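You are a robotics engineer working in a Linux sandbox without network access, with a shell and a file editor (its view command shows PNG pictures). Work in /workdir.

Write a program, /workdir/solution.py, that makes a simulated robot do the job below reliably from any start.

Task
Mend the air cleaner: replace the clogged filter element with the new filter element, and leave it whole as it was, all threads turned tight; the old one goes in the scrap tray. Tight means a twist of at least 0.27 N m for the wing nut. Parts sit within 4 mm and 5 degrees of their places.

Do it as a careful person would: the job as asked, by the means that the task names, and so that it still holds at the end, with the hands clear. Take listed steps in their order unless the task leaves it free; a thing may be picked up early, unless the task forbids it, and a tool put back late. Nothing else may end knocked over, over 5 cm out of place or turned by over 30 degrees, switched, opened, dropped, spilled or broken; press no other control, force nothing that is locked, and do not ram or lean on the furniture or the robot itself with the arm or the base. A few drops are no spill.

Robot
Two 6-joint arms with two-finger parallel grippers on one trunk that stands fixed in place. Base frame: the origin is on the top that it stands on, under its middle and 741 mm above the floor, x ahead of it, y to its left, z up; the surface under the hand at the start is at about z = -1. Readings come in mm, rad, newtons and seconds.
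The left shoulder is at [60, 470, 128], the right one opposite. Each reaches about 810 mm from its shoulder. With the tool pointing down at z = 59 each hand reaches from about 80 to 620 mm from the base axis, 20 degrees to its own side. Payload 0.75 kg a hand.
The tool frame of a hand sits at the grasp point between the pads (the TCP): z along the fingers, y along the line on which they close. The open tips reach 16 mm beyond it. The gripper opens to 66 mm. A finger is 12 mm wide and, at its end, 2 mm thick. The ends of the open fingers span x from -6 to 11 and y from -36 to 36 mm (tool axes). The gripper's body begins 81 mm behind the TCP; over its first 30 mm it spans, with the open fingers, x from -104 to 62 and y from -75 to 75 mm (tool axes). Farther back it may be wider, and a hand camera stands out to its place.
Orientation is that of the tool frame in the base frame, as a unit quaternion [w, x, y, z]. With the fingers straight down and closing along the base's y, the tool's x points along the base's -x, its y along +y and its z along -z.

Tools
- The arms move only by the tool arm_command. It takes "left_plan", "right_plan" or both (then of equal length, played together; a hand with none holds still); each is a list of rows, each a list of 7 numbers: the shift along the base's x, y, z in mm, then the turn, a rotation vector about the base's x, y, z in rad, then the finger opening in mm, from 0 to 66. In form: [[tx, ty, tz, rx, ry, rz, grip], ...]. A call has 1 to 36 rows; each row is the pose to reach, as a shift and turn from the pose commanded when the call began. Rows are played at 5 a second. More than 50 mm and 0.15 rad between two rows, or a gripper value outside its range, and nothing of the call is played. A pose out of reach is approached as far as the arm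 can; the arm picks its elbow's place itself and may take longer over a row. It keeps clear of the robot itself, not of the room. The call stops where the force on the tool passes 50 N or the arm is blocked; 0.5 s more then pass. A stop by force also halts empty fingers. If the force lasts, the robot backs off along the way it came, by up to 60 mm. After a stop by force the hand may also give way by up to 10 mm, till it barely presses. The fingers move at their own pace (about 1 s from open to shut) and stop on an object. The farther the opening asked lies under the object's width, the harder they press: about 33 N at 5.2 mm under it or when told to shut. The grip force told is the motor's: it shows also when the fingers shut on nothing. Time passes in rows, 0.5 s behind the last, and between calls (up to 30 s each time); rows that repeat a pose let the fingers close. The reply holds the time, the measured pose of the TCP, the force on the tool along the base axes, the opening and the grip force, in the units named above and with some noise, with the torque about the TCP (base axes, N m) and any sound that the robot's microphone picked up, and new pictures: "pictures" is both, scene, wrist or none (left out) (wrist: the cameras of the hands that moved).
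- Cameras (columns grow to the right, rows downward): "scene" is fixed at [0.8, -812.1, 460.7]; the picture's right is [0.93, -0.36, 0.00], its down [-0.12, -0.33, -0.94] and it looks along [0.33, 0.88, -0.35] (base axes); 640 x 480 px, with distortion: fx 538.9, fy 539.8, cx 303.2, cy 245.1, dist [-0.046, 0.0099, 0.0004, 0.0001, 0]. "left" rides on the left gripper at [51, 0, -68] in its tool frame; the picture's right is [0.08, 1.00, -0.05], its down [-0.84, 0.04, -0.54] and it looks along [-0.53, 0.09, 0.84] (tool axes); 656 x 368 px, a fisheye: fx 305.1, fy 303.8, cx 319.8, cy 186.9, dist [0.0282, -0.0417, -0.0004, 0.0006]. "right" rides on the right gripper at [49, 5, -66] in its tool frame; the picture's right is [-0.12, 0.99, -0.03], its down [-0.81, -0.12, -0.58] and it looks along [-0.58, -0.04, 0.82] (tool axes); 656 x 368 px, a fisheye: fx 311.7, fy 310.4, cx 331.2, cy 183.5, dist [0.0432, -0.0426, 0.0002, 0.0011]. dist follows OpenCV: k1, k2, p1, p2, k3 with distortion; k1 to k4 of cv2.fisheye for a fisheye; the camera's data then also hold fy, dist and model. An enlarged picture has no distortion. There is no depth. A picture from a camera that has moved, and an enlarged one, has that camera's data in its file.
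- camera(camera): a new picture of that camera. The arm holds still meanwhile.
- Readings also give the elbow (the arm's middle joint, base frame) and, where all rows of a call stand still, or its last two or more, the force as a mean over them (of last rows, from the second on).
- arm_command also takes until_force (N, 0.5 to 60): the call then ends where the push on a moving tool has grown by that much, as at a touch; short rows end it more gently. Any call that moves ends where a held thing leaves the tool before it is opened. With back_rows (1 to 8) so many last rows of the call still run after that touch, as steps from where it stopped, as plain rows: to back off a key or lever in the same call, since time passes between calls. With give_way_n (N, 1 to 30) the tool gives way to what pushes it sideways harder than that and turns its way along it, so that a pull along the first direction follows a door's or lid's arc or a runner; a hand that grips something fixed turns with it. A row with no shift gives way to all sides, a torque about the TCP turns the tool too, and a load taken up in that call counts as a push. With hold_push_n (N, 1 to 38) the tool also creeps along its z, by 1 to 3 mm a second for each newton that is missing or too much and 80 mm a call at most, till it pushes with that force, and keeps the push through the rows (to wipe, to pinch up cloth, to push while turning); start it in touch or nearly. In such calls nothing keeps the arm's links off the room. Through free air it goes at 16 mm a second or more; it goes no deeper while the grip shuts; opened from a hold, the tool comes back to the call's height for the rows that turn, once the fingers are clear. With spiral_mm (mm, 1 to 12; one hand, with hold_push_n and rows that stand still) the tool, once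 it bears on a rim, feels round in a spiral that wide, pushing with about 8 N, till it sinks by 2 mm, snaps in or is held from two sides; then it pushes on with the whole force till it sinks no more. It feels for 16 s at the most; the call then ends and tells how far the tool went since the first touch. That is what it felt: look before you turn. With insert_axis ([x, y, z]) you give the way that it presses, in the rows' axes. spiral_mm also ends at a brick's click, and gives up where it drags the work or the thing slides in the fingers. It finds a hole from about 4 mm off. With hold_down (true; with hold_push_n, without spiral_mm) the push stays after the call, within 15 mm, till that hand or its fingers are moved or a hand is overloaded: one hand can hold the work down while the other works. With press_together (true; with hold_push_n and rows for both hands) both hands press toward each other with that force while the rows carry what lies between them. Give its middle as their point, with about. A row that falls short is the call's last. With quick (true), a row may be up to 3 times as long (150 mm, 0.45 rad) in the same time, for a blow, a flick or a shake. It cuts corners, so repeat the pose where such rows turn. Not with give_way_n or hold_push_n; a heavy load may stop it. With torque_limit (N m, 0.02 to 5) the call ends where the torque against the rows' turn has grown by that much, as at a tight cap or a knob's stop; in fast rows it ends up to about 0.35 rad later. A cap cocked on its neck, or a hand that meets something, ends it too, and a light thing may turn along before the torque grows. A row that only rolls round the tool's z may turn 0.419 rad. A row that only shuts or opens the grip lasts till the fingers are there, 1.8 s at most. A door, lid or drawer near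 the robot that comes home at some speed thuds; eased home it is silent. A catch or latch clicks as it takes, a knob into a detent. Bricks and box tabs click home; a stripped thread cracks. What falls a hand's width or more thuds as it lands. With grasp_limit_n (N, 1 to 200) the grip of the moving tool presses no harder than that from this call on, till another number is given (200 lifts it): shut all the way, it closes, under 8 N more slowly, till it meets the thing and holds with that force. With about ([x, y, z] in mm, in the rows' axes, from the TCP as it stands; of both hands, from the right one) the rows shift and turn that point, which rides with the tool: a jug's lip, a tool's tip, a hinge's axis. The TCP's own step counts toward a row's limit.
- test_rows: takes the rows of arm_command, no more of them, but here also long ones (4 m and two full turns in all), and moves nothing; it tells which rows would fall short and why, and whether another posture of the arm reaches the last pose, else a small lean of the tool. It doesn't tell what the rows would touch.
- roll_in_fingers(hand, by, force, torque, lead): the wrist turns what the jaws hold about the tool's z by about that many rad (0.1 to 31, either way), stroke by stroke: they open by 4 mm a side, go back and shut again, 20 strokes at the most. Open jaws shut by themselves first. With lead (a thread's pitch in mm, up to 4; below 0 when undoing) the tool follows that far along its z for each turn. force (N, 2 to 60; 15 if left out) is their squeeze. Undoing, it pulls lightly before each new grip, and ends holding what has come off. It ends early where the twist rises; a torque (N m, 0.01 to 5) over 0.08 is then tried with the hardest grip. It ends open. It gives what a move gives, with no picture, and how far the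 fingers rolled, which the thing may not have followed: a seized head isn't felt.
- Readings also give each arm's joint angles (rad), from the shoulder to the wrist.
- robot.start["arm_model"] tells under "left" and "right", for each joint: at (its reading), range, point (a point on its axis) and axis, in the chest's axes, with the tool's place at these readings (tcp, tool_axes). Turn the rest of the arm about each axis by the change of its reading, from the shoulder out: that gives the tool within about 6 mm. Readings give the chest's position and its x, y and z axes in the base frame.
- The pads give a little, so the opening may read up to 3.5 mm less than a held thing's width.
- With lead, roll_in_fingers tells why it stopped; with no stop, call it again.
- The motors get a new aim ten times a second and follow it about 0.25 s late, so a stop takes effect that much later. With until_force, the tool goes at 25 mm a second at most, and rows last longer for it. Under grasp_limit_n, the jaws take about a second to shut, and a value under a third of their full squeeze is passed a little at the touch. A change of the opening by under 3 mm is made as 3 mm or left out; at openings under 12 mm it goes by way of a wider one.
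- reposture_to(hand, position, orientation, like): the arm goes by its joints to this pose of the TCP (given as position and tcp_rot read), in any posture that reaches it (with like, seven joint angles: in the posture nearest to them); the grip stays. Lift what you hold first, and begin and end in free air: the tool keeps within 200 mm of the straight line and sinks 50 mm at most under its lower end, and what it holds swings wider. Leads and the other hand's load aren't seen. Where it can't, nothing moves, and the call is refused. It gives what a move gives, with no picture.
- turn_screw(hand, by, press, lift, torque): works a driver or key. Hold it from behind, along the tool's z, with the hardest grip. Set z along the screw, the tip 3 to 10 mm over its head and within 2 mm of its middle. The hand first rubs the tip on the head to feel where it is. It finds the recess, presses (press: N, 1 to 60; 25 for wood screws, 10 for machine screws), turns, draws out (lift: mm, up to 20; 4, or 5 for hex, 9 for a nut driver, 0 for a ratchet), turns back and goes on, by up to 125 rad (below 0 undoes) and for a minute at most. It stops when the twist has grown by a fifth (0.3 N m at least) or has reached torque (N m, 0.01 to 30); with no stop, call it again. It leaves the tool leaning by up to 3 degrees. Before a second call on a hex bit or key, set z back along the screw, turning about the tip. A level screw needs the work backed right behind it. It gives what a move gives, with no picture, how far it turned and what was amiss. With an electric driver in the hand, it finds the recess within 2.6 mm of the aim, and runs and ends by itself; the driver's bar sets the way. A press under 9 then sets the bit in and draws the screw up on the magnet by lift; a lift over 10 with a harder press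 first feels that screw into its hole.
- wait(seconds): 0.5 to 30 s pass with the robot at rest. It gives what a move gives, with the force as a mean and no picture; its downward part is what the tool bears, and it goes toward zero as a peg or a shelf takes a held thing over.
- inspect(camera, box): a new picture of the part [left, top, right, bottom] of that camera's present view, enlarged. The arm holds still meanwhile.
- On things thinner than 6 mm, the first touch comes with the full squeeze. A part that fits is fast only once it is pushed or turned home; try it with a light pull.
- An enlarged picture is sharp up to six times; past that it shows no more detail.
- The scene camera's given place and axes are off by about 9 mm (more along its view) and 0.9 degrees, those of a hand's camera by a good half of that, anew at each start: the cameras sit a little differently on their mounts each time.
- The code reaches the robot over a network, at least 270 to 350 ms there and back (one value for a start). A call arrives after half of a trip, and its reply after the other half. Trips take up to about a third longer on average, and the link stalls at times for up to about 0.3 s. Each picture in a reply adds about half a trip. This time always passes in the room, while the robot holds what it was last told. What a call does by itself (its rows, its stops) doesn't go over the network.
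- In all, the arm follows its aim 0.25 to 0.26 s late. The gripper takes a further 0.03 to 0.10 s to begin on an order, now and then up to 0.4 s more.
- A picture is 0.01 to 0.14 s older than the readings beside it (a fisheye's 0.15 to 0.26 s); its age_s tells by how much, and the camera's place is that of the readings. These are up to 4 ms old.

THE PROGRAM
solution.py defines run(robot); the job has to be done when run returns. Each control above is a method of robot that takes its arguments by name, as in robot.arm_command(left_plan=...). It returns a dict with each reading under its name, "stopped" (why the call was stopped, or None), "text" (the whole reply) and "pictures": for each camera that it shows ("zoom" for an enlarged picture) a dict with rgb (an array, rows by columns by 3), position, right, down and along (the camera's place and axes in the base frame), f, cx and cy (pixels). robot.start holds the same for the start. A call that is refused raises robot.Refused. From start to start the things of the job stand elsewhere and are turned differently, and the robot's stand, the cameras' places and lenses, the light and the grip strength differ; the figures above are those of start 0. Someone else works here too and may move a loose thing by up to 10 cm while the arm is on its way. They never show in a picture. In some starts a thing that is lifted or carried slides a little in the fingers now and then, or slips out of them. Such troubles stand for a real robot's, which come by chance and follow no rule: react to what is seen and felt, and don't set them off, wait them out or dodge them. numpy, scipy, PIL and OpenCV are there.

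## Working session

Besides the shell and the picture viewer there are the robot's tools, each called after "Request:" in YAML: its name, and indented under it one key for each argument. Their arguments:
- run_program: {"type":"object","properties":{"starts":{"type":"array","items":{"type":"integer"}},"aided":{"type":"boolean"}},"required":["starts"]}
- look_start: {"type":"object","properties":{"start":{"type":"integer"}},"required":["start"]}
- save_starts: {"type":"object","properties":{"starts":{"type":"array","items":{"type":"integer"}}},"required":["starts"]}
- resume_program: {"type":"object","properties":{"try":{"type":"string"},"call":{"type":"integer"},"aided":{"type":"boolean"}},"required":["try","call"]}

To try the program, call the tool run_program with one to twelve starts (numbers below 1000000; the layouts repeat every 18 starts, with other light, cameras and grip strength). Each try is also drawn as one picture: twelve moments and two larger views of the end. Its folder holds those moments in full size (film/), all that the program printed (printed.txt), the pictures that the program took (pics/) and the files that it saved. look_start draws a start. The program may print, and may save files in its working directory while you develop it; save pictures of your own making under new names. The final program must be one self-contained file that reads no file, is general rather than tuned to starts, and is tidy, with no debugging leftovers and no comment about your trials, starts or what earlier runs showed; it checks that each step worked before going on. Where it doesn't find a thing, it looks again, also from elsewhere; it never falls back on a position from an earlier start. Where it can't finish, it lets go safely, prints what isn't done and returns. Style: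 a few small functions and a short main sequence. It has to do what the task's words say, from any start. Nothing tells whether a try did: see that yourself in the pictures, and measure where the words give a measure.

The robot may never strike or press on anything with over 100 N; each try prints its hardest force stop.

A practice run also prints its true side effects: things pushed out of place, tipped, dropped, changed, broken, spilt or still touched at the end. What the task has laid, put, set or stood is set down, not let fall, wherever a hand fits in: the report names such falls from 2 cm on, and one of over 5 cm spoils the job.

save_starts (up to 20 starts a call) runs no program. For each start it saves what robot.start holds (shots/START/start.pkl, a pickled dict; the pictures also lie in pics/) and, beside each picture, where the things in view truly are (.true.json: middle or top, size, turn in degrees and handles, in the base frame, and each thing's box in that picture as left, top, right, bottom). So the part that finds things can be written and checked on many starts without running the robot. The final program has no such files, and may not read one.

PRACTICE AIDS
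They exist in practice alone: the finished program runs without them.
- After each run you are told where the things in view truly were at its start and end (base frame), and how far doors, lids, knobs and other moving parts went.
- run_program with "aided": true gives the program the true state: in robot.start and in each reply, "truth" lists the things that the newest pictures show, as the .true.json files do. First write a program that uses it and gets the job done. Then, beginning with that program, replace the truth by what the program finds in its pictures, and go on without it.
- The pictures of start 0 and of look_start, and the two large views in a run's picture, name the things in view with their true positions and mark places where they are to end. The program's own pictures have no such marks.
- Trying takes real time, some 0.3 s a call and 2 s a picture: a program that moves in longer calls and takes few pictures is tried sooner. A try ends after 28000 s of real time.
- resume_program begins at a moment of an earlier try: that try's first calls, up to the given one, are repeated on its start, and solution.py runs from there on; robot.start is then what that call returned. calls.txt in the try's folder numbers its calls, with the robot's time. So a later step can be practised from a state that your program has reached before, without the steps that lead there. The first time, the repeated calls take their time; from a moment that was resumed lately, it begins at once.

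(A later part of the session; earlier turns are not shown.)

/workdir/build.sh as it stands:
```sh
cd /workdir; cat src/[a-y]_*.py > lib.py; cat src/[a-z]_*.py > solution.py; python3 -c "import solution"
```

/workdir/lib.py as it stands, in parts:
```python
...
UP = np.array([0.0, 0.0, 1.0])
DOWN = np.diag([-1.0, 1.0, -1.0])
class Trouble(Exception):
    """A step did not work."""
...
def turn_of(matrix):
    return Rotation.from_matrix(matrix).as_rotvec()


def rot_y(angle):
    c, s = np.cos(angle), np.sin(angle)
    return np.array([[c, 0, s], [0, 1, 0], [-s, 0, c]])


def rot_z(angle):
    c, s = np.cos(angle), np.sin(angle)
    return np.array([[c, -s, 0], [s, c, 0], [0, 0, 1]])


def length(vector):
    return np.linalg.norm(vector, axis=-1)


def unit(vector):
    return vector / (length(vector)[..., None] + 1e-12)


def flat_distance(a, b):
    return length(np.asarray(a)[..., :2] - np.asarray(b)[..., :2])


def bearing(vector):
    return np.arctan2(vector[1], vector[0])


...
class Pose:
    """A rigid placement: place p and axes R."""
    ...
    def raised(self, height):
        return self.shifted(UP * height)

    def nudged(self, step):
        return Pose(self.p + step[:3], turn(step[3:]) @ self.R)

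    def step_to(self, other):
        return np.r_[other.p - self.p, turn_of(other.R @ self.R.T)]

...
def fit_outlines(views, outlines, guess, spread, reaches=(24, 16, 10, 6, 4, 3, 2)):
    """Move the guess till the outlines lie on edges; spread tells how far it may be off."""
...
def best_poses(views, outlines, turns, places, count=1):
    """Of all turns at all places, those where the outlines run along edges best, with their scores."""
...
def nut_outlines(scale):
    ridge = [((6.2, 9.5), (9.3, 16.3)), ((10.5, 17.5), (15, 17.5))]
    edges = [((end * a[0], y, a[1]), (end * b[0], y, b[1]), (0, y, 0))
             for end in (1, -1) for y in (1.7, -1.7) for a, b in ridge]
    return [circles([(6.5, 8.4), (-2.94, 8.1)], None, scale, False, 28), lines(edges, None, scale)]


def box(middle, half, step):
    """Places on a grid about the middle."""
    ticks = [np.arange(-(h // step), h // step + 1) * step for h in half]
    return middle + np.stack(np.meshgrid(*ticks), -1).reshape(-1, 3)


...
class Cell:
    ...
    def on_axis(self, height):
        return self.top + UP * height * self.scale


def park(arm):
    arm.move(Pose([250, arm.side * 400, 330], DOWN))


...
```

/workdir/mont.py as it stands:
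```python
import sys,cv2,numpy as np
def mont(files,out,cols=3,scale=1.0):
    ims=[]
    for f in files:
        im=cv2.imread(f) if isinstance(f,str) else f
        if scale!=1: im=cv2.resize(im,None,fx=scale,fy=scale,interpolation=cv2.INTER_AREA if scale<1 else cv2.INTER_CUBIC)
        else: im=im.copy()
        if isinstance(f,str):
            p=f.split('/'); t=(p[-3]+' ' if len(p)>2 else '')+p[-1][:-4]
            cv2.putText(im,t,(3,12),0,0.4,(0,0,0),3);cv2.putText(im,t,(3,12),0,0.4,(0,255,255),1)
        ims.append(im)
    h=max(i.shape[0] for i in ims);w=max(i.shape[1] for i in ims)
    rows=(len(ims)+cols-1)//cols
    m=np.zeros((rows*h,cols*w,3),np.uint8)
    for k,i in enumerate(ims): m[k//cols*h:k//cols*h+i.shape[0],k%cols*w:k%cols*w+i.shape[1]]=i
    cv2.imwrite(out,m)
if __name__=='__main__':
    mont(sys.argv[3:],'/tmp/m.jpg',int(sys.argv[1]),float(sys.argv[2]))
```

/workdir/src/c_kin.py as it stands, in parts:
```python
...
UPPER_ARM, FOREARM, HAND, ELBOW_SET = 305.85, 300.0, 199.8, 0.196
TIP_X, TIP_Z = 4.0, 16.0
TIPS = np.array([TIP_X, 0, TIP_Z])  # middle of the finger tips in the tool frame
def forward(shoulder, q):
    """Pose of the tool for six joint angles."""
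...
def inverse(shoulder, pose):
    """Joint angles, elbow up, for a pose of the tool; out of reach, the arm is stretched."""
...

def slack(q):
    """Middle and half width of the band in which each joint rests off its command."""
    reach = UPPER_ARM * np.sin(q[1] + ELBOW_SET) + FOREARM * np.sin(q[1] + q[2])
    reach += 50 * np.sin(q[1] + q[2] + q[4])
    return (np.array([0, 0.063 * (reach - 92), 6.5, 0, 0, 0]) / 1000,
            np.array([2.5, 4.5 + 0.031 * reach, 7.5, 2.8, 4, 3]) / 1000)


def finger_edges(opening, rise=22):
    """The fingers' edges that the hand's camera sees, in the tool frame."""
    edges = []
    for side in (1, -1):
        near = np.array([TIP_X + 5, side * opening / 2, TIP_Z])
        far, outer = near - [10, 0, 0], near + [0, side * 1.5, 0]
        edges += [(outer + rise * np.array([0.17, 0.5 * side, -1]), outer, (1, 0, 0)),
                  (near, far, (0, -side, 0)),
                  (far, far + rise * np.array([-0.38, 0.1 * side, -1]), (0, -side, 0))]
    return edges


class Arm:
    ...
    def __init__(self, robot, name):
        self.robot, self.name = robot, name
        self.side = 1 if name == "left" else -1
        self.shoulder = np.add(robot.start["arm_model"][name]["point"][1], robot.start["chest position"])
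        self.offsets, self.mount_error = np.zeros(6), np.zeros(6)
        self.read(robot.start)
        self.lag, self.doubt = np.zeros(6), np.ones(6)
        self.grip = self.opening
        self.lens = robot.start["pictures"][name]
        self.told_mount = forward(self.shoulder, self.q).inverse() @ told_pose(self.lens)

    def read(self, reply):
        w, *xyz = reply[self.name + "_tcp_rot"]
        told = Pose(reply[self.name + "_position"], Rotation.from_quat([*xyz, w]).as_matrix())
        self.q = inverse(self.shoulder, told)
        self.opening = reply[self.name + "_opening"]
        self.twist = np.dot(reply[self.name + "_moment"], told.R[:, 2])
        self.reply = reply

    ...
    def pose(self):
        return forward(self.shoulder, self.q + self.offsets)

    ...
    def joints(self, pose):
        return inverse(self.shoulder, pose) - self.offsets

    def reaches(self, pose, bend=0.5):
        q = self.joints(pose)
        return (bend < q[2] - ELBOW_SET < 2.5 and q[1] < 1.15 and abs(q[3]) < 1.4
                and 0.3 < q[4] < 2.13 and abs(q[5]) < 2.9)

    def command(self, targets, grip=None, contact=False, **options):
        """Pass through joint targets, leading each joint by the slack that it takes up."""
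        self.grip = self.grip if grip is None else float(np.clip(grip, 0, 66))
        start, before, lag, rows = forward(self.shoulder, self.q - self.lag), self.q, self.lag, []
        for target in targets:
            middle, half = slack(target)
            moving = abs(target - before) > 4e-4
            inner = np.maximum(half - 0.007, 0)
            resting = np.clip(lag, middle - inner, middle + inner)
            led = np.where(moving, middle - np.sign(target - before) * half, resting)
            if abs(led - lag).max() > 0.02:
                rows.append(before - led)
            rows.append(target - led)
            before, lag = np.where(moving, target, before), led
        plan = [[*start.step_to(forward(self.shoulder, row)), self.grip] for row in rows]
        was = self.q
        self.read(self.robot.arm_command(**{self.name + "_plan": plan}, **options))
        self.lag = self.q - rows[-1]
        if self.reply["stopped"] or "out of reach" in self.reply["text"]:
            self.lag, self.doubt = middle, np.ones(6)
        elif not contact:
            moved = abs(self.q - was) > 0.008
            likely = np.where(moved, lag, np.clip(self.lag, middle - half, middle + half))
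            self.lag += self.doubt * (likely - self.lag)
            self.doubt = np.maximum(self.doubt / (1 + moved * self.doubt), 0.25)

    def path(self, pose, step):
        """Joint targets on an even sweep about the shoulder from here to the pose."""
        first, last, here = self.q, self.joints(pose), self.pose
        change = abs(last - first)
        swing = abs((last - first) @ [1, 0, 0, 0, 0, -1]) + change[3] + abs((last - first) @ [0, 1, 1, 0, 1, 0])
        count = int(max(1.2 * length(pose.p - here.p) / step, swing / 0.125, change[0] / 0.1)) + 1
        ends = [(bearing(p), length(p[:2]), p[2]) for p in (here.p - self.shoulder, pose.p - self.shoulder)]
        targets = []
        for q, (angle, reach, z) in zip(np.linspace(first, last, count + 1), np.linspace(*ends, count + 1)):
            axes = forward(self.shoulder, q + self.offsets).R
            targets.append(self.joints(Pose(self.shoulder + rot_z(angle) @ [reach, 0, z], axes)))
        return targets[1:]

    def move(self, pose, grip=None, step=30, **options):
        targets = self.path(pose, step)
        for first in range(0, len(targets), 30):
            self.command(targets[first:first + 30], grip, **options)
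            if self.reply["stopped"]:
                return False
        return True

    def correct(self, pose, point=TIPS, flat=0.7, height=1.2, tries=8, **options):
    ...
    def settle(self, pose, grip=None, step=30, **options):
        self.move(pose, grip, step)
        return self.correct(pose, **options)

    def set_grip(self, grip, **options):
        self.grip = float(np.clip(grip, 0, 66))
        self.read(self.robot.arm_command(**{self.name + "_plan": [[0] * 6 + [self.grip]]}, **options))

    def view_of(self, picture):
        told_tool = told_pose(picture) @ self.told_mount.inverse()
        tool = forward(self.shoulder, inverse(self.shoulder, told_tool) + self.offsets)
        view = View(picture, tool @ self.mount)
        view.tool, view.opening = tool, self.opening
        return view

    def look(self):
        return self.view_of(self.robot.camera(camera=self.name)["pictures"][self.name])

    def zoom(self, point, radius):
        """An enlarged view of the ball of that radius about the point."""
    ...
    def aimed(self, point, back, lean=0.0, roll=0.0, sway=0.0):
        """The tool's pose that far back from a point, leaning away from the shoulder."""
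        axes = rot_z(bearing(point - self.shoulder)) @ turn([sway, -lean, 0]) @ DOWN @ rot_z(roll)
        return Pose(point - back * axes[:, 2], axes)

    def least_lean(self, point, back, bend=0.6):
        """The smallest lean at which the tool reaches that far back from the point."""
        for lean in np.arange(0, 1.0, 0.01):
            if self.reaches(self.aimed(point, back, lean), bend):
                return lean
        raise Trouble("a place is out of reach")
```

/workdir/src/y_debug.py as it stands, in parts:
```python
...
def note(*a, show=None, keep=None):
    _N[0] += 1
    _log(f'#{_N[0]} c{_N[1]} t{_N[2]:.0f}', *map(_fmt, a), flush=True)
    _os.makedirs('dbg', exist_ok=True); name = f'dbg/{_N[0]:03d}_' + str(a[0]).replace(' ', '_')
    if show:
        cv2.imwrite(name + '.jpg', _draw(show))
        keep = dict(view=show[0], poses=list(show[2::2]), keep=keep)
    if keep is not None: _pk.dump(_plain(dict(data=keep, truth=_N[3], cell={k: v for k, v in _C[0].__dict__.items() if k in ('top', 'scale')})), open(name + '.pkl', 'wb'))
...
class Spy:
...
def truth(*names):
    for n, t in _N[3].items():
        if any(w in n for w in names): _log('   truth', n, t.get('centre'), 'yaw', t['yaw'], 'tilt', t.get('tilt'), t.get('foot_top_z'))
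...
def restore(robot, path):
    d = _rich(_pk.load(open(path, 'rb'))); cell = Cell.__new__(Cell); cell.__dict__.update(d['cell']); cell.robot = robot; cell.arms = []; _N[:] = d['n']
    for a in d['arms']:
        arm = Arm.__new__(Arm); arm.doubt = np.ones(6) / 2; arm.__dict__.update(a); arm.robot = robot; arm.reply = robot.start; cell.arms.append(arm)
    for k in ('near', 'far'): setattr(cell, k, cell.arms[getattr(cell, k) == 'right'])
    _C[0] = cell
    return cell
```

Request:
resume_program:
  try: "007_start13"
  call: 38
  aided: true

```text
start 13: the program ran to its end; ended at 350 s after 145 calls; force stops 0; side effects: ac nut is still touched; picture: runs/011_start13/film.png
truly, at the start (base frame, mm): new filter element middle [291.0, 294.0, 13.0], turned -26.0 degrees; air cleaner lid middle [271.0, -44.0, 123.0], turned -101.0 degrees; sealing washer middle [271.0, -44.0, 142.0], turned -101.0 degrees; wing nut middle [271.0, -44.0, 158.0], turned -101.0 degrees; clogged filter element middle [271.0, -44.0, 94.0], turned -101.0 degrees; scrap top [155.0, -241.0, -6.0], turned -94.0 degrees; scrap tray middle [155.0, -241.0, 6.0], turned -94.0 degrees; air cleaner leaflet middle [500.0, -346.0, 129.0], turned -100.0 degrees
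truly, at the end (base frame, mm): new filter element middle [291.0, 294.0, 13.0], turned -26.0 degrees; air cleaner lid middle [271.0, -44.0, 123.0], turned -100.0 degrees; sealing washer middle [271.0, -44.0, 142.0], turned -106.0 degrees; wing nut middle [270.0, -45.0, 204.0], turned 63.0 degrees; clogged filter element middle [271.0, -44.0, 94.0], turned -101.0 degrees; scrap top [155.0, -241.0, -6.0], turned -94.0 degrees; scrap tray middle [155.0, -241.0, 6.0], turned -94.0 degrees; air cleaner leaflet middle [500.0, -346.0, 129.0], turned -100.0 degrees
```

```bash
cd /workdir && cut -c1-170 runs/011_start13/log.txt; python3 mont.py 3 0.6 $(ls runs/011_start13/dbg/*.jpg | tail -6)
```

```text
#19 c38 t72 lean 0.0
#20 c41 t79 nut 0.66 0.71 [275.25 -44.69 149.  ] 79.21
   truth wing nut [271.0, -44.0, 158.0] yaw -101.0 tilt 0 [147.0, 168.0]
#21 c42 t84   miss [ 0.07 -1.41 -0.15 -0.11 -0.04  0.27]
#22 c43 t84   miss [ 1.16  0.49  0.15  0.43 -0.47  0.02]
#23 c44 t86   miss [-0.33  0.63  0.17  0.53 -0.07 -0.15]
#24 c45 t87 grip 13.7 -0.28
#25 c47 t95 turned 14.4 0.01 [-0.39 -0.21  0.01 -0.    0.    0.  ]
#26 c48 t97 pull 0.14 14.4 [-6.6, -14.3, -15.7]
#27 c49 t97 nut 0.74 0.46 [274.44 -45.72 147.95] 8.47
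#28 c52 t100 nut 0.82 0.6 [275.17 -45.3  148.56] 7.58
   truth wing nut [271.0, -44.0, 158.0] yaw 8.0 tilt 0 [147.0, 169.0]
#29 c53 t108   miss [-0.72  0.97  0.71 -0.18 -0.13  0.01]
#30 c54 t109   miss [-0.32 -0.1   0.98 -0.4  -0.16  0.24]
#31 c55 t110 grip 26.3 0.97
#32 c57 t118 turned 13.7 0.05 [-0.49 -0.01 -0.56 -0.01  0.    0.01]
#33 c58 t120 pull 0.12 13.7 [-5.7, -11.6, -14.8]
#34 c59 t120 nut 0.64 0.52 [274.5  -45.7  148.31] 37.34
#35 c62 t123 nut 0.68 0.56 [275.22 -45.03 149.54] 37.29
   truth wing nut [271.0, -44.0, 158.0] yaw -143.0 tilt 0 [148.0, 169.0]
#36 c63 t130   miss [ 0.77  1.69  0.72 -0.11  0.09 -0.24]
#37 c64 t131   miss [-0.86 -1.19  1.21 -0.92  0.62  0.24]
#38 c65 t132   miss [ 0.16 -0.67  2.32 -0.78  0.56  0.13]
#39 c66 t133   miss [ 0.26 -0.31  2.33 -0.52  0.53 -0.02]
#40 c67 t134   miss [-0.05  1.17  2.57 -0.2   0.65 -0.12]
#41 c68 t135   miss [ 0.27  1.1   2.56 -0.06  0.59 -0.13]
#42 c69 t136   miss [ 0.79  1.2   2.16 -0.02  0.48 -0.13]
#43 c70 t137   miss [ 0.37  0.17 -0.85 -0.31  0.61 -0.14]
#44 c71 t138 grip 13.7 0.45
#45 c73 t146 turned 13.7 0.08 [-0.98 -0.69 -1.33  0.    0.    0.  ]
#46 c74 t148 pull 4.93 13.7 [-5.5, -12.1, -25.6]
#47 c75 t148 nut 0.59 0.62 [275.13 -45.33 149.4 ] 37.56
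#48 c78 t152 nut 0.68 0.57 [275.08 -45.29 149.09] 38.15
   truth wing nut [271.0, -44.0, 159.0] yaw 38.0 tilt 0 [148.0, 170.0]
#49 c79 t158   miss [ 1.13 -0.26 -4.6  -0.43  0.58 -0.51]
#50 c80 t159   miss [ 1.66  0.27  2.48 -0.34  0.37 -0.23]
#51 c81 t160   miss [0.42 1.64 2.04 0.   0.74 0.23]
#52 c82 t161   miss [ 0.78  0.53  0.84 -0.19  0.91 -0.03]
#53 c83 t162   miss [ 0.69 -1.51  0.88 -0.82  0.67 -0.13]
#54 c84 t163   miss [ 0.65  2.08  0.83  0.08  0.53 -0.14]
#55 c85 t164   miss [ 0.08  0.19  0.72 -0.4   0.83 -0.13]
#56 c86 t166 grip 13.7 0.44
#57 c88 t174 turned 13.7 0.03 [-0.69 -0.71  0.37  0.02 -0.01  0.01]
#58 c89 t176 pull 1.76 13.7 [-2.0, -4.5, -26.1]
#59 c90 t176 nut 0.63 0.48 [274.5  -45.78 149.55] 37.21
#60 c93 t179 nut 0.69 0.54 [275.14 -45.22 150.21] 37.82
   truth wing nut [271.0, -44.0, 160.0] yaw -142.0 tilt 0 [149.0, 170.0]
#61 c94 t186   miss [-0.47 -3.93 -5.69 -0.79 -0.04 -0.5 ]
#62 c95 t187   miss [-0.81 -1.15 -3.16 -0.14 -0.16  0.01]
#63 c96 t188   miss [ 1.33 -0.78 -1.22 -0.11 -0.88  0.02]
#64 c97 t189   miss [ 0.17 -0.14 -1.28  0.02 -0.58  0.02]
#65 c98 t190   miss [ 0.07 -0.14 -1.28  0.02 -0.58  0.02]
#66 c99 t191   miss [ 0.07 -0.14 -1.28  0.02 -0.58  0.02]
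#67 c100 t192   miss [-0.03 -0.34 -1.29  0.02 -0.58  0.02]
#68 c101 t193   miss [-0.03 -0.34 -1.29  0.02 -0.58  0.02]
#69 c103 t196 grip 13.7 0.44
#70 c105 t204 turned 13.7 0.05 [-0.07 -0.19 -1.48 -0.    0.    0.  ]
#71 c106 t206 pull 0.2 13.7 [-8.1, -16.4, -12.2]
#72 c107 t206 nut 0.63 0.57 [275.08 -45.16 150.75] 37.35
#73 c110 t209 nut 0.6 0.57 [275.06 -45.25 150.79] 38.34
   truth wing nut [271.0, -44.0, 160.0] yaw 38.0 tilt 0 [149.0, 171.0]
#74 c111 t216   miss [ 0.94  1.7   0.57  0.03  0.04 -0.32]
#75 c112 t217   miss [-0.67 -0.96  1.46 -0.64  0.5   0.16]
#76 c113 t218   miss [-0.78 -1.2   3.25 -0.74  0.46  0.16]
#77 c114 t219   miss [ 1.05  1.68  3.26  0.07 -0.07 -0.21]
#78 c115 t220   miss [0.55 1.48 1.17 0.03 0.03 0.04]
#79 c116 t221   miss [-0.63  0.21  0.57 -0.34  0.37  0.15]
#80 c117 t223 grip 13.7 0.43
#81 c119 t231 turned 13.7 0.09 [-0.18  0.   -0.59  0.   -0.01  0.01]
#82 c120 t233 pull 3.67 13.7 [-5.7, -11.4, -26.0]
#83 c121 t233 nut 0.63 0.54 [274.54 -45.77 149.83] 36.88
#84 c124 t236 nut 0.73 0.55 [275.15 -45.17 151.76] 37.38
   truth wing nut [271.0, -44.0, 161.0] yaw -143.0 tilt 0 [150.0, 171.0]
#85 c125 t243   miss [ 0.93  1.64 -4.41  0.24  0.45 -0.22]
#86 c126 t244   miss [-0.25  1.28  0.71  0.12  0.77 -0.05]
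#87 c127 t245   miss [ 0.04  0.96  1.91  0.12  0.77 -0.05]
#88 c128 t246   miss [ 0.97  1.92  0.93  0.37  0.74 -0.05]
#89 c129 t247   miss [-0.53 -0.86  0.45 -0.52  0.53 -0.05]
#90 c130 t248   miss [ 0.81 -0.01  0.36 -0.23  0.4  -0.05]
#91 c131 t249   miss [ 0.66  0.23  0.39 -0.1   0.69 -0.05]
#92 c132 t251 grip 13.7 0.45
#93 c134 t258 turned 13.7 0.06 [-0.47 -0.28 -0.09  0.    0.    0.  ]
#94 c135 t260 pull 3.24 13.7 [-1.8, -4.1, -25.9]
#95 c136 t260 nut 0.62 0.58 [275.2  -45.19 152.25] 38.08
#96 c139 t264 nut 0.62 0.52 [274.98 -45.09 151.74] 38.88
   truth wing nut [271.0, -44.0, 161.0] yaw 38.0 tilt 0 [150.0, 172.0]
#97 c140 t270   miss [ 0.6   1.32 -3.34 -0.62  0.76 -0.05]
#98 c141 t271   miss [ 0.84  1.12 -2.55 -0.54  0.55  0.06]
#99 c142 t273   miss [ 0.34  1.39  3.18 -0.56  0.91 -0.13]
#100 c143 t274   miss [ 1.59  1.35 -2.05  0.05  0.29 -0.16]
#101 c144 t275   miss [ 0.2   0.54  0.97  0.04  0.65 -0.15]
#102 c145 t277 grip 13.7 0.42
#103 c147 t284 turned 13.7 0.06 [-0.69 -0.7   1.58  0.01 -0.    0.01]
#104 c148 t286 pull 5.14 14.1 [-5.8, -11.6, -27.3]
#105 c149 t286 nut 0.71 0.56 [275.08 -45.09 152.97] 37.23
#106 c152 t290 nut 0.59 0.55 [275.36 -45.29 152.7 ] 37.61
   truth wing nut [271.0, -44.0, 162.0] yaw -143.0 tilt 0 [151.0, 172.0]
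#107 c153 t297   miss [ 0.95  1.77 -5.2  -0.19  0.3  -0.2 ]
#108 c154 t298   miss [ 0.6   0.86  1.8  -0.38  0.47  0.19]
#109 c155 t299   miss [ 0.46  1.38  1.92 -0.31  0.62 -0.07]
#110 c156 t300   miss [ 0.86  0.16  0.91 -0.46  0.68  0.04]
#111 c157 t301   miss [ 1.19 -0.18  0.59 -0.63  0.49  0.04]
#112 c158 t302   miss [-0.7   0.48  0.73 -0.43  0.93 -0.07]
#113 c159 t303   miss [ 0.24 -0.82  0.79 -0.82  0.66  0.04]
#114 c160 t304   miss [ 0.76  0.36  0.61 -0.46  0.68  0.04]
#115 c162 t306 grip 13.7 0.45
#116 c164 t314 turned 13.7 0.05 [-0.68 -0.68 -0.04  0.02 -0.01  0.01]
#117 c165 t316 pull 2.35 13.7 [4.7, 10.2, -13.1]
#118 c166 t316 nut 0.7 0.56 [274.47 -45.75 151.73] 37.31
#119 c169 t320 nut 0.68 0.56 [275.11 -45.19 153.18] 38.43
   truth wing nut [271.0, -44.0, 162.0] yaw 38.0 tilt 0 [151.0, 173.0]
#120 c170 t326   miss [ 0.18  0.21 -7.02  0.01  0.4  -0.53]
#121 c171 t327   miss [ 0.15 -0.16 -4.3  -0.07  0.6  -0.  ]
#122 c172 t328   miss [ 0.2  -0.22 -4.37  0.06  0.89 -0.15]
#123 c173 t329   miss [ 1.39 -0.36 -2.02  0.02  0.39 -0.15]
#124 c174 t330   miss [-0.45  0.18 -0.95  0.13  1.04 -0.25]
#125 c175 t332 grip 13.7 0.43
#126 c177 t340 turned 13.7 0.04 [ 0.35  0.74 -3.7  -0.   -0.   -0.  ]
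#127 c178 t341 pull 7.18 13.7 [-7.0, -16.4, -6.0]
#128 c179 t341 nut 0.63 0.53 [274.25 -45.73 162.75] 37.56
CHECKPOINT off call 179
#129 c182 t349 stud
#130 c183 t349 held
CHECKPOINT up call 183
```

View /tmp/m.jpg

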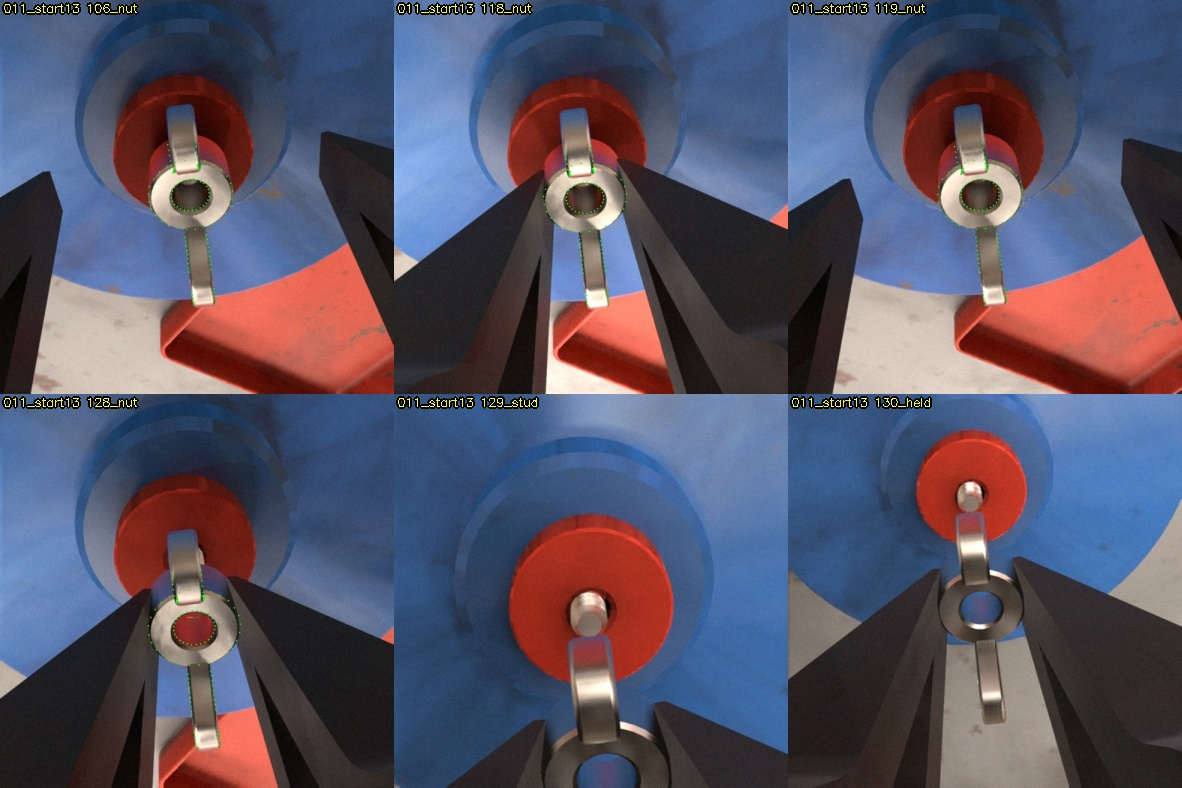

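```bash
cd /workdir
python3 - <<'E'
p='src/c_kin.py'; s=open(p).read()
a=s.index('def slack('); b=s.index('def finger_edges')
s=s[:a]+'''def slack(q):
    """The two ends of the band in which each joint rests off its command."""
    reach = UPPER_ARM * np.sin(q[1] + ELBOW_SET) + FOREARM * np.sin(q[1] + q[2])
    reach += 50 * np.sin(q[1] + q[2] + q[4])
    middle = np.array([0, 0.063 * (reach - 92), 6.5, 0, 0, 0]) / 1000
    half = np.array([2.5, 4.5 + 0.031 * reach, 8.5, 2.8, 4, 3]) / 1000
    return np.array([middle - half, middle + half])


'''+s[b:]
a=s.index('    def command('); b=s.index('    def path(')
s=s[:a]+'''    def command(self, targets, grip=None, contact=False, **options):
        """Pass through joint targets, leading each joint by the slack that it takes up."""
        self.grip = self.grip if grip is None else float(np.clip(grip, 0, 66))
        start, before, lag, rows = forward(self.shoulder, self.q - self.lag), self.q, self.lag, []
        for target in targets:
            low, high = slack(target) + self.slack_error
            ways = [target - before > 4e-4, before - target > 4e-4]
            margin = np.minimum((high - low) / 2, 0.007)
            led = np.select(ways, [low, high], np.clip(lag, low + margin, high - margin))
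            if abs(led - lag).max() > 0.02:
                rows.append(before - led)
            rows.append(target - led)
            before, lag = np.where(ways[0] | ways[1], target, before), led
        plan = [[*start.step_to(forward(self.shoulder, row)), self.grip] for row in rows]
        self.read(self.robot.arm_command(**{self.name + "_plan": plan}, **options))
        self.lag = self.q - rows[-1]
        if self.reply["stopped"] or "out of reach" in self.reply["text"]:
            self.lag = np.zeros(6)
            return False
        if not contact:
            self.slack_error += np.array([0.3, 0.5, 0.4, 0.2, 0.2, 0.2]) * (self.lag - lag) * ways
        return True

'''+s[b:]
s=s.replace("self.lag, self.doubt = np.zeros(6), np.ones(6)","self.lag, self.slack_error = np.zeros(6), np.zeros((2, 6))")
s=s.replace('''        for first in range(0, len(targets), 30):
            self.command(targets[first:first + 30], grip, **options)
            if self.reply["stopped"]:
                return False
        return True
''','''        return all(self.command(part, grip, **options) for part in np.array_split(targets, len(targets) // 30 + 1))
''')
a=s.index('    def set_grip('); b=s.index('    def view_of(')
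s=s[:a]+'''    def set_grip(self, grip, **options):
        """Move the fingers and wait till they are at rest."""
        self.grip = float(np.clip(grip, 0, 66))
        for _ in range(4):
            before = self.opening
            self.read(self.robot.arm_command(**{self.name + "_plan": [[0] * 6 + [self.grip]]}, **options))
            if min(abs(self.opening - before), abs(self.opening - self.grip)) < 1:
                break
        return self.opening

'''+s[b:]
open(p,'w').write(s)
p='src/y_debug.py'; s=open(p).read()
s=s.replace("arm.doubt = np.ones(6) / 2;","arm.slack_error = np.zeros((2, 6));")
open(p,'w').write(s)
E
cat > src/z_main.py <<'E'
HUB=np.array([TIP_X,0,TIP_Z-4])
def held_nut(cell,arm):
    v=arm.zoom(arm.pose(HUB-[0,0,6]),32); v.pose=v.tool.inverse()@v.pose; v.tool=Pose()
    o=nut_outlines(cell.scale)
    turns=[rot_y(b)@DOWN@rot_z(a) for a in np.arange(-.6,.61,.08) for b in np.arange(-.3,.31,.1)]
    (g,sc),=best_poses([v],o,turns,box(HUB+[0,0,6],(5,.8,4),.8))
    fit=fit_outlines([v],o,g,[2,1,2,.02,.1,.1],(6,4,3,2))
    note('held',sc,fit.match,fit.pose.p,np.degrees(turn_of(fit.pose.R@DOWN)),show=(v,o,fit.pose)); return fit.pose
def run(robot):
    cell = restore(Spy(robot),f'/workdir/runs/011_start13/ck_up.pkl')
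    arm=cell.near; z=cell.on_axis(8)[2]
    for off,tilt in ((0,0),(2,0),(0,.09),(3.5,0),(0,.18),(5,0)):
        H=held_nut(cell,arm); note('==',off,tilt)
        def at(h,roll): return arm.aimed(cell.on_axis(8)+[off,0,h],0,tilt,roll)@Pose(-H.p)
        arm.move(at(30,-2.7)); arm.settle(at(12,-2.7),step=8,point=H.p); arm.look(); truth('nut')
        for h in (8,5,2):
            arm.move(at(h,-2.7),step=2,contact=True); note('down',h,arm.pose(H.p)-cell.on_axis(8),arm.reply[arm.name+'_wrist_force'])
        arm.look(); truth('nut')
        for a,b in ((-2.7,0),(0,2.5)):
            arm.command([arm.joints(at(2,r)) for r in np.linspace(a,b,24)[1:]],contact=True); note('turned',arm.pose(H.p)-cell.on_axis(8),arm.twist,arm.reply[arm.name+'_wrist_force'])
        held_nut(cell,arm); truth('nut')
        arm.move(at(10,2.5),step=2,contact=True); note('pull',arm.pose(H.p)-cell.on_axis(8),arm.reply[arm.name+'_wrist_force']); arm.look(); truth('nut')
        for a,b in ((2.5,0),(0,-2.95)):
            arm.command([arm.joints(at(7,r)) for r in np.linspace(a,b,25)[1:]],contact=True)
        arm.move(at(30,-2.95),step=4,contact=True); note('up',arm.opening,arm.slack_error.ravel()*1000)
        if arm.opening<8: break
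E
sh build.sh
```

```text
(no output)
```

Request:
resume_program:
  try: "011_start13"
  call: 183
  aided: true

```text
start 13: the program ran to its end; ended at 602 s after 105 calls; force stops 0; side effects: ac nut is still touched; picture: runs/012_start13/film.png
truly, at the start (base frame, mm): new filter element middle [291.0, 294.0, 13.0], turned -26.0 degrees; air cleaner lid middle [271.0, -44.0, 123.0], turned -101.0 degrees; sealing washer middle [271.0, -44.0, 142.0], turned -101.0 degrees; wing nut middle [271.0, -44.0, 158.0], turned -101.0 degrees; clogged filter element middle [271.0, -44.0, 94.0], turned -101.0 degrees; scrap top [155.0, -241.0, -6.0], turned -94.0 degrees; scrap tray middle [155.0, -241.0, 6.0], turned -94.0 degrees; air cleaner leaflet middle [500.0, -346.0, 129.0], turned -100.0 degrees
truly, at the end (base frame, mm): new filter element middle [291.0, 294.0, 13.0], turned -26.0 degrees; air cleaner lid middle [271.0, -44.0, 123.0], turned -100.0 degrees; sealing washer middle [271.0, -44.0, 142.0], turned -106.0 degrees; wing nut middle [276.0, -44.0, 188.0], turned -128.0 degrees; clogged filter element middle [271.0, -44.0, 94.0], turned -101.0 degrees; scrap top [155.0, -241.0, -6.0], turned -94.0 degrees; scrap tray middle [155.0, -241.0, 6.0], turned -94.0 degrees; air cleaner leaflet middle [500.0, -346.0, 129.0], turned -100.0 degrees
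```

```bash
cd /workdir && cut -c1-170 runs/012_start13/log.txt; python3 mont.py 4 0.45 $(ls runs/012_start13/dbg/*.jpg | tail -12)
```

```text
#131 c184 t349 held 0.65 0.59 [ 0.45 -0.05 21.69] [-0.01 -7.37  1.03]
#132 c184 t349 == 0 0
#133 c186 t358   miss [ 0.75  0.87 -1.6   0.22 -0.15 -0.27]
#134 c187 t359   miss [ 0.29  0.05 -0.12 -0.07 -0.02 -0.15]
   truth wing nut [273.0, -44.0, 173.0] yaw -142.0 tilt 0 [162.0, 184.0]
#135 c189 t361 down 8 [-0.4  -0.46  6.31] [1.0, 2.6, 4.5]
#136 c190 t362 down 5 [-0.49 -0.34  4.21] [3.1, 4.4, 5.3]
#137 c191 t364 down 2 [-0.05  0.42  3.33] [1.0, 2.6, 7.8]
   truth wing nut [273.0, -42.0, 164.0] yaw -142.0 tilt 0 [153.0, 175.0]
#138 c193 t370 turned [-0.44  1.09  4.15] -0.02 [-2.7, -6.2, -0.8]
#139 c194 t375 turned [-1.45 -0.57  3.29] -0.05 [5.1, 11.8, 1.7]
#140 c195 t375 held 0.67 0.58 [ 3.62 -0.19 19.13] [0.5  1.46 0.36]
   truth wing nut [269.0, -42.0, 164.0] yaw -80.0 tilt 1 [153.0, 175.0]
#141 c196 t379 pull [-1.43 -0.44 10.9 ] [-6.9, -13.9, -6.9]
   truth wing nut [269.0, -42.0, 173.0] yaw -80.0 tilt 1 [162.0, 184.0]
#142 c200 t394 up 13.7 [ 0.    0.   -4.5   0.    0.   -0.58  0.    0.71  0.    0.31  3.12  0.21]
#143 c201 t394 held 0.69 0.49 [ 3.83 -0.04 18.82] [-0.1  -0.09  0.64]
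#144 c201 t394 == 2 0
#145 c203 t398   miss [ 0.45  0.09 -1.28 -0.03 -0.13  0.  ]
#146 c204 t400   miss [ 0.01  0.41 -0.67  0.04  0.02 -0.1 ]
   truth wing nut [273.0, -45.0, 171.0] yaw -142.0 tilt 0 [160.0, 182.0]
#147 c206 t402 down 8 [ 0.47 -0.36  7.15] [1.4, 3.7, 6.4]
#148 c207 t403 down 5 [-0.02  0.11  6.14] [0.2, -2.3, 2.1]
#149 c208 t404 down 2 [0.13 0.22 4.48] [5.9, 17.1, 6.0]
   truth wing nut [271.0, -44.0, 162.0] yaw -142.0 tilt 0 [152.0, 173.0]
#150 c210 t411 turned [0.43 0.32 4.03] -0.04 [-7.7, -14.2, -2.6]
#151 c211 t416 turned [0.23 0.2  3.59] -0.08 [7.2, 15.3, 3.9]
#152 c212 t416 held 0.6 0.51 [ 3.4  -0.26 19.8 ] [-0.21 -0.7  -2.04]
   truth wing nut [271.0, -44.0, 162.0] yaw -79.0 tilt 0 [151.0, 172.0]
#153 c213 t420 pull [0.2  0.08 3.78] [-9.3, -16.8, -13.9]
   truth wing nut [271.0, -44.0, 162.0] yaw -79.0 tilt 0 [151.0, 172.0]
#154 c217 t435 up 13.7 [ 0.    0.   -8.26  0.    0.   -1.51  0.    1.24  0.    0.25  5.04  0.21]
#155 c218 t435 held 0.61 0.45 [ 4.58 -0.13 17.82] [ 0.03 -0.26  0.38]
#156 c218 t435 == 0 0.09
#157 c220 t440   miss [ 0.51  0.81  0.95  0.01 -0.17  0.08]
#158 c221 t441   miss [ 0.73  0.68  1.15  0.01 -0.15 -0.28]
#159 c222 t442   miss [-1.44 -0.98 -0.95 -0.41  0.28  0.09]
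#160 c223 t443   miss [ 1.69 -0.46 -1.27 -0.16 -0.34 -0.3 ]
#161 c224 t444   miss [-0.39  0.24 -0.87 -0.01  0.19  0.19]
   truth wing nut [270.0, -46.0, 170.0] yaw -142.0 tilt 6 [157.0, 183.0]
#162 c226 t446 down 8 [-0.47 -0.06  7.86] [1.9, 2.8, 5.7]
#163 c227 t447 down 5 [-0.04 -0.01  6.59] [2.2, 4.1, 8.5]
#164 c228 t448 down 2 [-0.23  0.3   5.79] [2.8, 4.1, 12.5]
   truth wing nut [271.0, -44.0, 162.0] yaw -142.0 tilt 0 [152.0, 173.0]
#165 c230 t454 turned [0.66 0.99 5.15] -0.11 [-2.2, -4.9, 1.3]
#166 c231 t460 turned [0.34 0.41 4.42] -0.04 [9.6, 16.6, 5.4]
#167 c232 t460 held 0.61 0.47 [ 1.24  0.46 18.81] [ -0.14 -17.75   0.99]
   truth wing nut [271.0, -44.0, 162.0] yaw -80.0 tilt 0 [151.0, 172.0]
#168 c233 t463 pull [ 0.46 -1.35  8.84] [-5.6, -12.5, -24.3]
   truth wing nut [271.0, -44.0, 162.0] yaw -80.0 tilt 0 [151.0, 172.0]
#169 c237 t478 up 13.7 [-0.25  0.   -6.89  0.88  0.69 -1.04  0.    2.25 -1.5   0.42  6.27 -1.38]
#170 c238 t478 held 0.62 0.38 [ 4.69 -0.71 21.29] [  0.41 -15.82  -1.73]
#171 c238 t478 == 3.5 0
#172 c240 t482   miss [-0.19  0.36  1.84  0.26 -0.26  0.1 ]
#173 c241 t484   miss [ 1.91 -0.02 -2.07  0.07 -0.7  -0.28]
#174 c242 t485   miss [ 0.99 -0.09 -0.68  0.09 -0.45  0.09]
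#175 c243 t486   miss [ 0.23 -0.16 -0.37  0.16 -0.3   0.09]
   truth wing nut [277.0, -43.0, 169.0] yaw -142.0 tilt 5 [156.0, 181.0]
#176 c245 t488 down 8 [3.8  0.58 9.11] [8.8, 17.7, 4.8]
#177 c246 t489 down 5 [3.36 0.47 7.94] [10.5, 17.9, 5.3]
#178 c247 t491 down 2 [4.61 1.07 6.99] [6.0, 8.4, 17.9]
   truth wing nut [277.0, -43.0, 164.0] yaw -142.0 tilt 9 [150.0, 177.0]
#179 c249 t497 turned [ 3.53 -0.81  7.64] -0.07 [-5.2, -11.6, 4.9]
#180 c250 t503 turned [-0.27 -1.58  6.28] -0.08 [4.6, 10.9, 7.5]
#181 c251 t503 held 0.55 0.48 [ 4.38 -0.29 20.1 ] [  0.47 -18.45  -0.79]
   truth wing nut [271.0, -44.0, 162.0] yaw -79.0 tilt 0 [151.0, 173.0]
#182 c252 t506 pull [-0.29 -1.76  6.34] [-12.5, -20.7, -10.2]
   truth wing nut [271.0, -44.0, 162.0] yaw -79.0 tilt 0 [151.0, 173.0]
#183 c256 t521 up 13.7 [-0.25 -0.86 -8.53  2.28  2.79 -1.52 -0.35  2.25 -2.83  1.44  8.06 -1.93]
#184 c257 t521 held 0.59 0.38 [ 7.65 -0.21 21.2 ] [  0.12  -0.72 -35.43]
#185 c257 t521 == 0 0.18
#186 c259 t526   miss [ 0.33 -0.03  0.15 -0.   -0.1   0.19]
   truth wing nut [269.0, -47.0, 167.0] yaw -142.0 tilt 10 [153.0, 181.0]
#187 c261 t528 down 8 [0.26 0.7  7.69] [2.4, 7.1, 11.1]
#188 c262 t529 down 5 [0.2  0.76 7.62] [1.9, 5.1, 12.2]
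#189 c263 t530 down 2 [0.41 1.04 6.79] [3.8, 5.5, 17.6]
   truth wing nut [271.0, -44.0, 162.0] yaw -141.0 tilt 0 [152.0, 173.0]
#190 c265 t536 turned [1.19 1.7  6.15] -0.09 [-3.2, -6.9, -3.0]
#191 c266 t542 turned [0.58 0.93 6.1 ] -0.02 [8.3, 14.2, 6.0]
#192 c267 t542 held 0.5 0.41 [ 7.8   0.67 21.2 ] [  0.07 -10.11   1.84]
   truth wing nut [271.0, -44.0, 162.0] yaw -80.0 tilt 0 [151.0, 172.0]
#193 c268 t545 pull [0.54 0.75 6.19] [-5.7, -11.6, -10.2]
   truth wing nut [271.0, -44.0, 162.0] yaw -80.0 tilt 0 [151.0, 172.0]
#194 c272 t560 up 13.7 [-0.18 -0.77 -8.78  2.28  2.79 -1.52 -0.35  1.72 -2.83  1.22  8.05 -1.93]
#195 c273 t560 held 0.54 0.35 [ 7.76 -0.37 20.93] [ -0.62 -16.31   1.88]
#196 c273 t560 == 5 0
#197 c275 t565   miss [-0.25 -0.09  0.99  0.12 -0.2  -0.06]
   truth wing nut [277.0, -44.0, 164.0] yaw -145.0 tilt 11 [150.0, 179.0]
#198 c277 t567 down 8 [ 5.39  0.39 10.89] [8.2, 17.0, 6.9]
#199 c278 t569 down 5 [ 5.73  0.66 10.63] [4.2, 8.2, 15.8]
#200 c279 t571 down 2 [7.66 2.   8.59] [7.6, 13.7, 18.6]
   truth wing nut [280.0, -42.0, 163.0] yaw -142.0 tilt 22 [145.0, 180.0]
#201 c281 t577 turned [0.47 0.26 5.07] -0.07 [-6.7, -10.0, -0.7]
#202 c282 t583 turned [-0.16 -0.11  4.22] -0.11 [4.9, 13.1, 7.3]
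#203 c283 t583 held 0.6 0.61 [ 6.31 -0.26 22.26] [ 0.15 -7.66 -1.6 ]
   truth wing nut [271.0, -44.0, 162.0] yaw -79.0 tilt 0 [151.0, 173.0]
#204 c284 t586 pull [-0.25 -0.22  4.37] [-12.9, -18.9, -12.0]
   truth wing nut [271.0, -44.0, 162.0] yaw -79.0 tilt 0 [151.0, 173.0]
#205 c288 t602 up 13.7 [-0.18 -0.2  -9.85  2.28  2.73 -3.05 -0.68  1.72 -1.52  1.22  8.52 -1.93]
```

View /tmp/m.jpg

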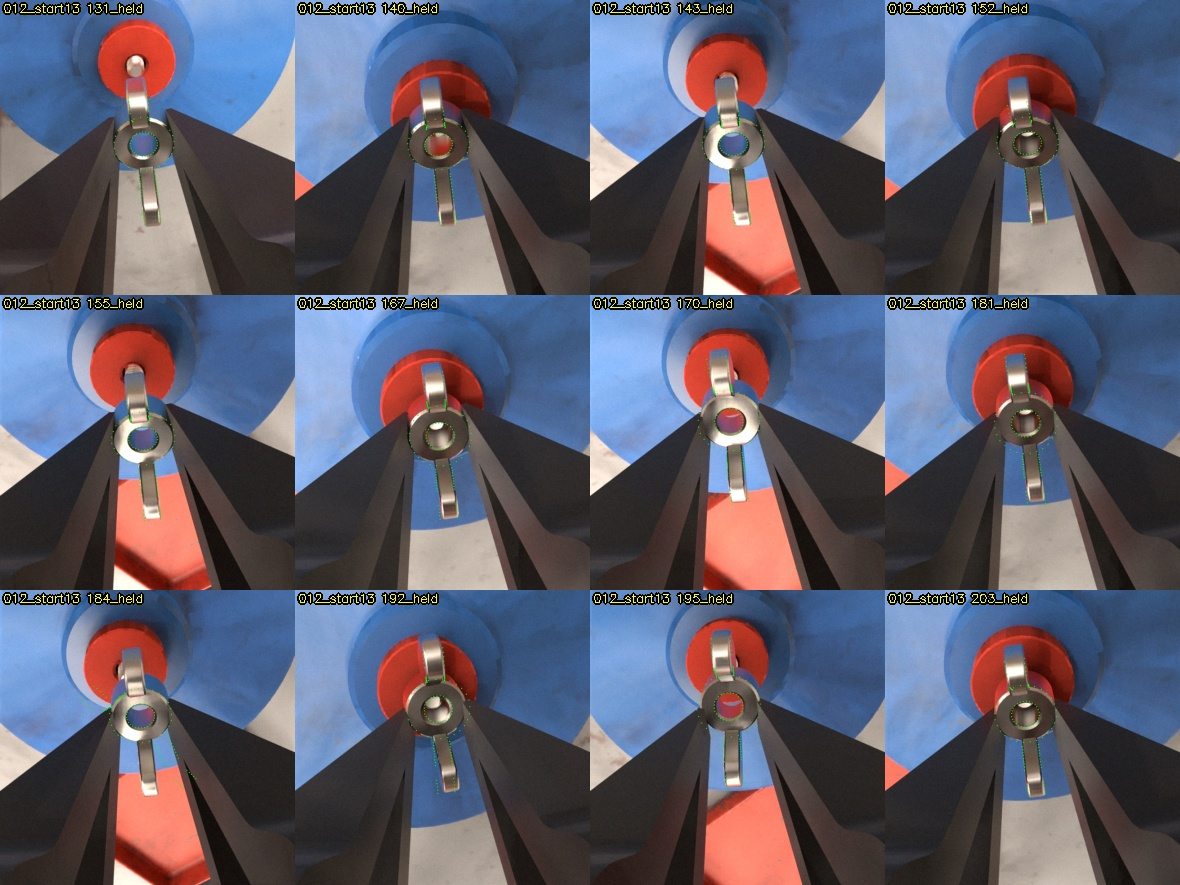

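```bash
cd /workdir
python3 - <<'E'
p='src/c_kin.py'; s=open(p).read()
a=s.index('    def path('); b=s.index('    def move(')
s=s[:a]+'''    def path(self, pose, step):
        """Joint targets along the straight way from here to the pose."""
        first, last, here = self.q, self.joints(pose), self.pose
        targets = [first]
        for share in np.linspace(0, 1, 61)[1:]:
            axes = forward(self.shoulder, first + share * (last - first) + self.offsets).R
            targets.append(self.joints(Pose(here.p + share * (pose.p - here.p), axes)))
        targets = np.unwrap(targets, axis=0)
        poses = [forward(self.shoulder, q) for q in targets]
        steps = np.array([a.step_to(b) for a, b in zip(poses, poses[1:])])
        rows = np.r_[0, np.cumsum(np.maximum(length(steps[:, :3]) / step, length(steps[:, 3:]) / 0.115))]
        marks = np.linspace(0, rows[-1], int(rows[-1]) + 2)[1:]
        return np.array([np.interp(marks, rows, joint) for joint in targets.T]).T

'''+s[b:]
a=s.index('    def least_lean(')
s=s[:a]+'''    def least_lean(self, point, back, bend=0.6):
        """The smallest lean at which the tool reaches that far back from the point."""
        for lean in np.arange(0, 1.0, 0.01):
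            if self.reaches(self.aimed(point, back, lean), bend):
                return lean
        raise Trouble("a place is out of reach")

    def eased(self, pose, pivot=TIPS, bend=0.55):
        """The pose, leant about a point of the tool by no more than it takes to reach it."""
        axis = np.cross(unit((pose.p - self.shoulder) * [1, 1, 0]), UP)
        for lean in sorted(np.arange(-80, 100) / 100, key=abs):
            leant = (pose @ Pose(pivot)).nudged(np.r_[0, 0, 0, lean * axis]) @ Pose(-pivot)
            if self.reaches(leant, bend):
                return leant
        raise Trouble("a place is out of reach")
'''
open(p,'w').write(s)
E
cat > src/z_main.py <<'E'
PAD=np.array([TIP_X,0,TIP_Z-4])
def travel(cell,arm,pose,hang=0,grip=None):
    z=cell.on_axis(26)[2]+30+hang
    if flat_distance(arm.pose.p,pose.p)>25:
        if arm.pose.p[2]<z-5: arm.move(arm.eased(arm.pose.raised(z-arm.pose.p[2])),step=15)
        if pose.p[2]<z-5: arm.move(arm.eased(pose.raised(z-pose.p[2])),grip,step=25)
    arm.move(pose,grip,step=20)
def stereo(cell,arm,name,p,back,r):
    V=[]
    for roll in (-.9,.9):
        travel(cell,arm,arm.eased(arm.aimed(p,back,0,roll),np.array([0,0,back])),grip=66); V.append(arm.zoom(p,r)); note(name,show=(V[-1],))
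    return V
def lower(arm,pose):
    arm.settle(pose.raised(10),step=8,flat=2,height=3)
    for h in (5,2,-1,-4,-7,-10,-13):
        arm.move(pose.raised(h),step=2,contact=True); lag=arm.pose.p[2]-pose.p[2]-h; note('  lower',h,lag,arm.reply[arm.name+'_wrist_force'])
        if lag>3.5: break
    arm.move(pose.raised(h+lag-1),contact=True)
def run(robot):
    cell = restore(Spy(robot),f'/workdir/runs/011_start13/ck_up.pkl')
    arm=cell.near; s=cell.scale
    p=np.array([330,-290,cell.table]); T=arm.aimed(p,0)@Pose([-3.7,0,-19])
    travel(cell,arm,T.raised(25)); lower(arm,T); arm.set_grip(30); arm.move(T.raised(40),step=10); stereo(cell,arm,'nut',p+10*UP,45,40); stereo(cell,arm,'nutfar',p+10*UP,130,130); truth('nut')
    for name,arm,seat,g,op,spot,back,r in (('washer',arm,0,[0,0,6],46,[270,-400,0],45,40),('lid',arm,-24,[0,0,11*s+7],66,[330,-520,0],130,105),('clogged',cell.far,-53.5,[0,48*s,36*s-14],32,[200,150,0],130,105)):
        p=cell.on_axis(seat); stereo(cell,arm,name+'_seat',p+UP*g[2],back,r)
        lean=arm.least_lean(p+g+UP*10,12)
        G=Pose(g,rot_y(-lean)@DOWN)@Pose(-PAD); T=Pose(p,rot_z(bearing(p-arm.shoulder)))@G
        travel(cell,arm,arm.eased(T.raised(30)),grip=op); arm.settle(T,step=6); note('grip',name,lean,arm.set_grip(0))
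        note(name+'_gripped',show=(arm.zoom(p,r),)); truth(name)
        arm.move(arm.eased(T.raised(45)),step=5,contact=True); arm.move(arm.eased(T.raised(110)),step=10)
        note(name+'_held',arm.opening,arm.pose.step_to(T.raised(110)),show=(arm.zoom((arm.pose@G.inverse())([0,0,g[2]]),r),),keep=G); truth(name)
        p=np.array(spot)+UP*cell.table; T=Pose(p,rot_z(bearing(p-arm.shoulder)))@G
        travel(cell,arm,T.raised(25),hang=40); lower(arm,T); arm.set_grip(op); arm.move(T.raised(40),step=10); stereo(cell,arm,name+'_table',p+UP*g[2],back,r); truth(name)
    stereo(cell,arm,'new',np.array([291,294,20]),130,105)
    stereo(cell,arm,'pan',cell.on_axis(-30),130,105); park(arm)
    stereo(cell,cell.near,'stud',cell.on_axis(12),45,40)
    stereo(cell,cell.near,'tray',np.array([155,-241,10]),200,170)
E
sh build.sh
```

```text
(no output)
```

Request:
resume_program:
  try: "011_start13"
  call: 183
  aided: true

```text
start 13: the program ran to its end; ended at 617 s after 138 calls; force stops 0; side effects: none; picture: runs/013_start13/film.png
truly, at the start (base frame, mm): new filter element middle [291.0, 294.0, 13.0], turned -26.0 degrees; air cleaner lid middle [271.0, -44.0, 123.0], turned -101.0 degrees; sealing washer middle [271.0, -44.0, 142.0], turned -101.0 degrees; wing nut middle [271.0, -44.0, 158.0], turned -101.0 degrees; clogged filter element middle [271.0, -44.0, 94.0], turned -101.0 degrees; scrap top [155.0, -241.0, -6.0], turned -94.0 degrees; scrap tray middle [155.0, -241.0, 6.0], turned -94.0 degrees; air cleaner leaflet middle [500.0, -346.0, 129.0], turned -100.0 degrees
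truly, at the end (base frame, mm): new filter element middle [291.0, 294.0, 13.0], turned -26.0 degrees; air cleaner lid middle [330.0, -522.0, 5.0], turned -172.0 degrees; sealing washer middle [262.0, -401.0, -5.0], turned -151.0 degrees; wing nut middle [325.0, -290.0, 1.0], turned 34.0 degrees; clogged filter element middle [196.0, 152.0, 13.0], turned -100.0 degrees; scrap top [155.0, -241.0, -6.0], turned -94.0 degrees; scrap tray middle [155.0, -241.0, 6.0], turned -94.0 degrees; air cleaner leaflet middle [523.0, -346.0, 129.0], turned -95.0 degrees
```

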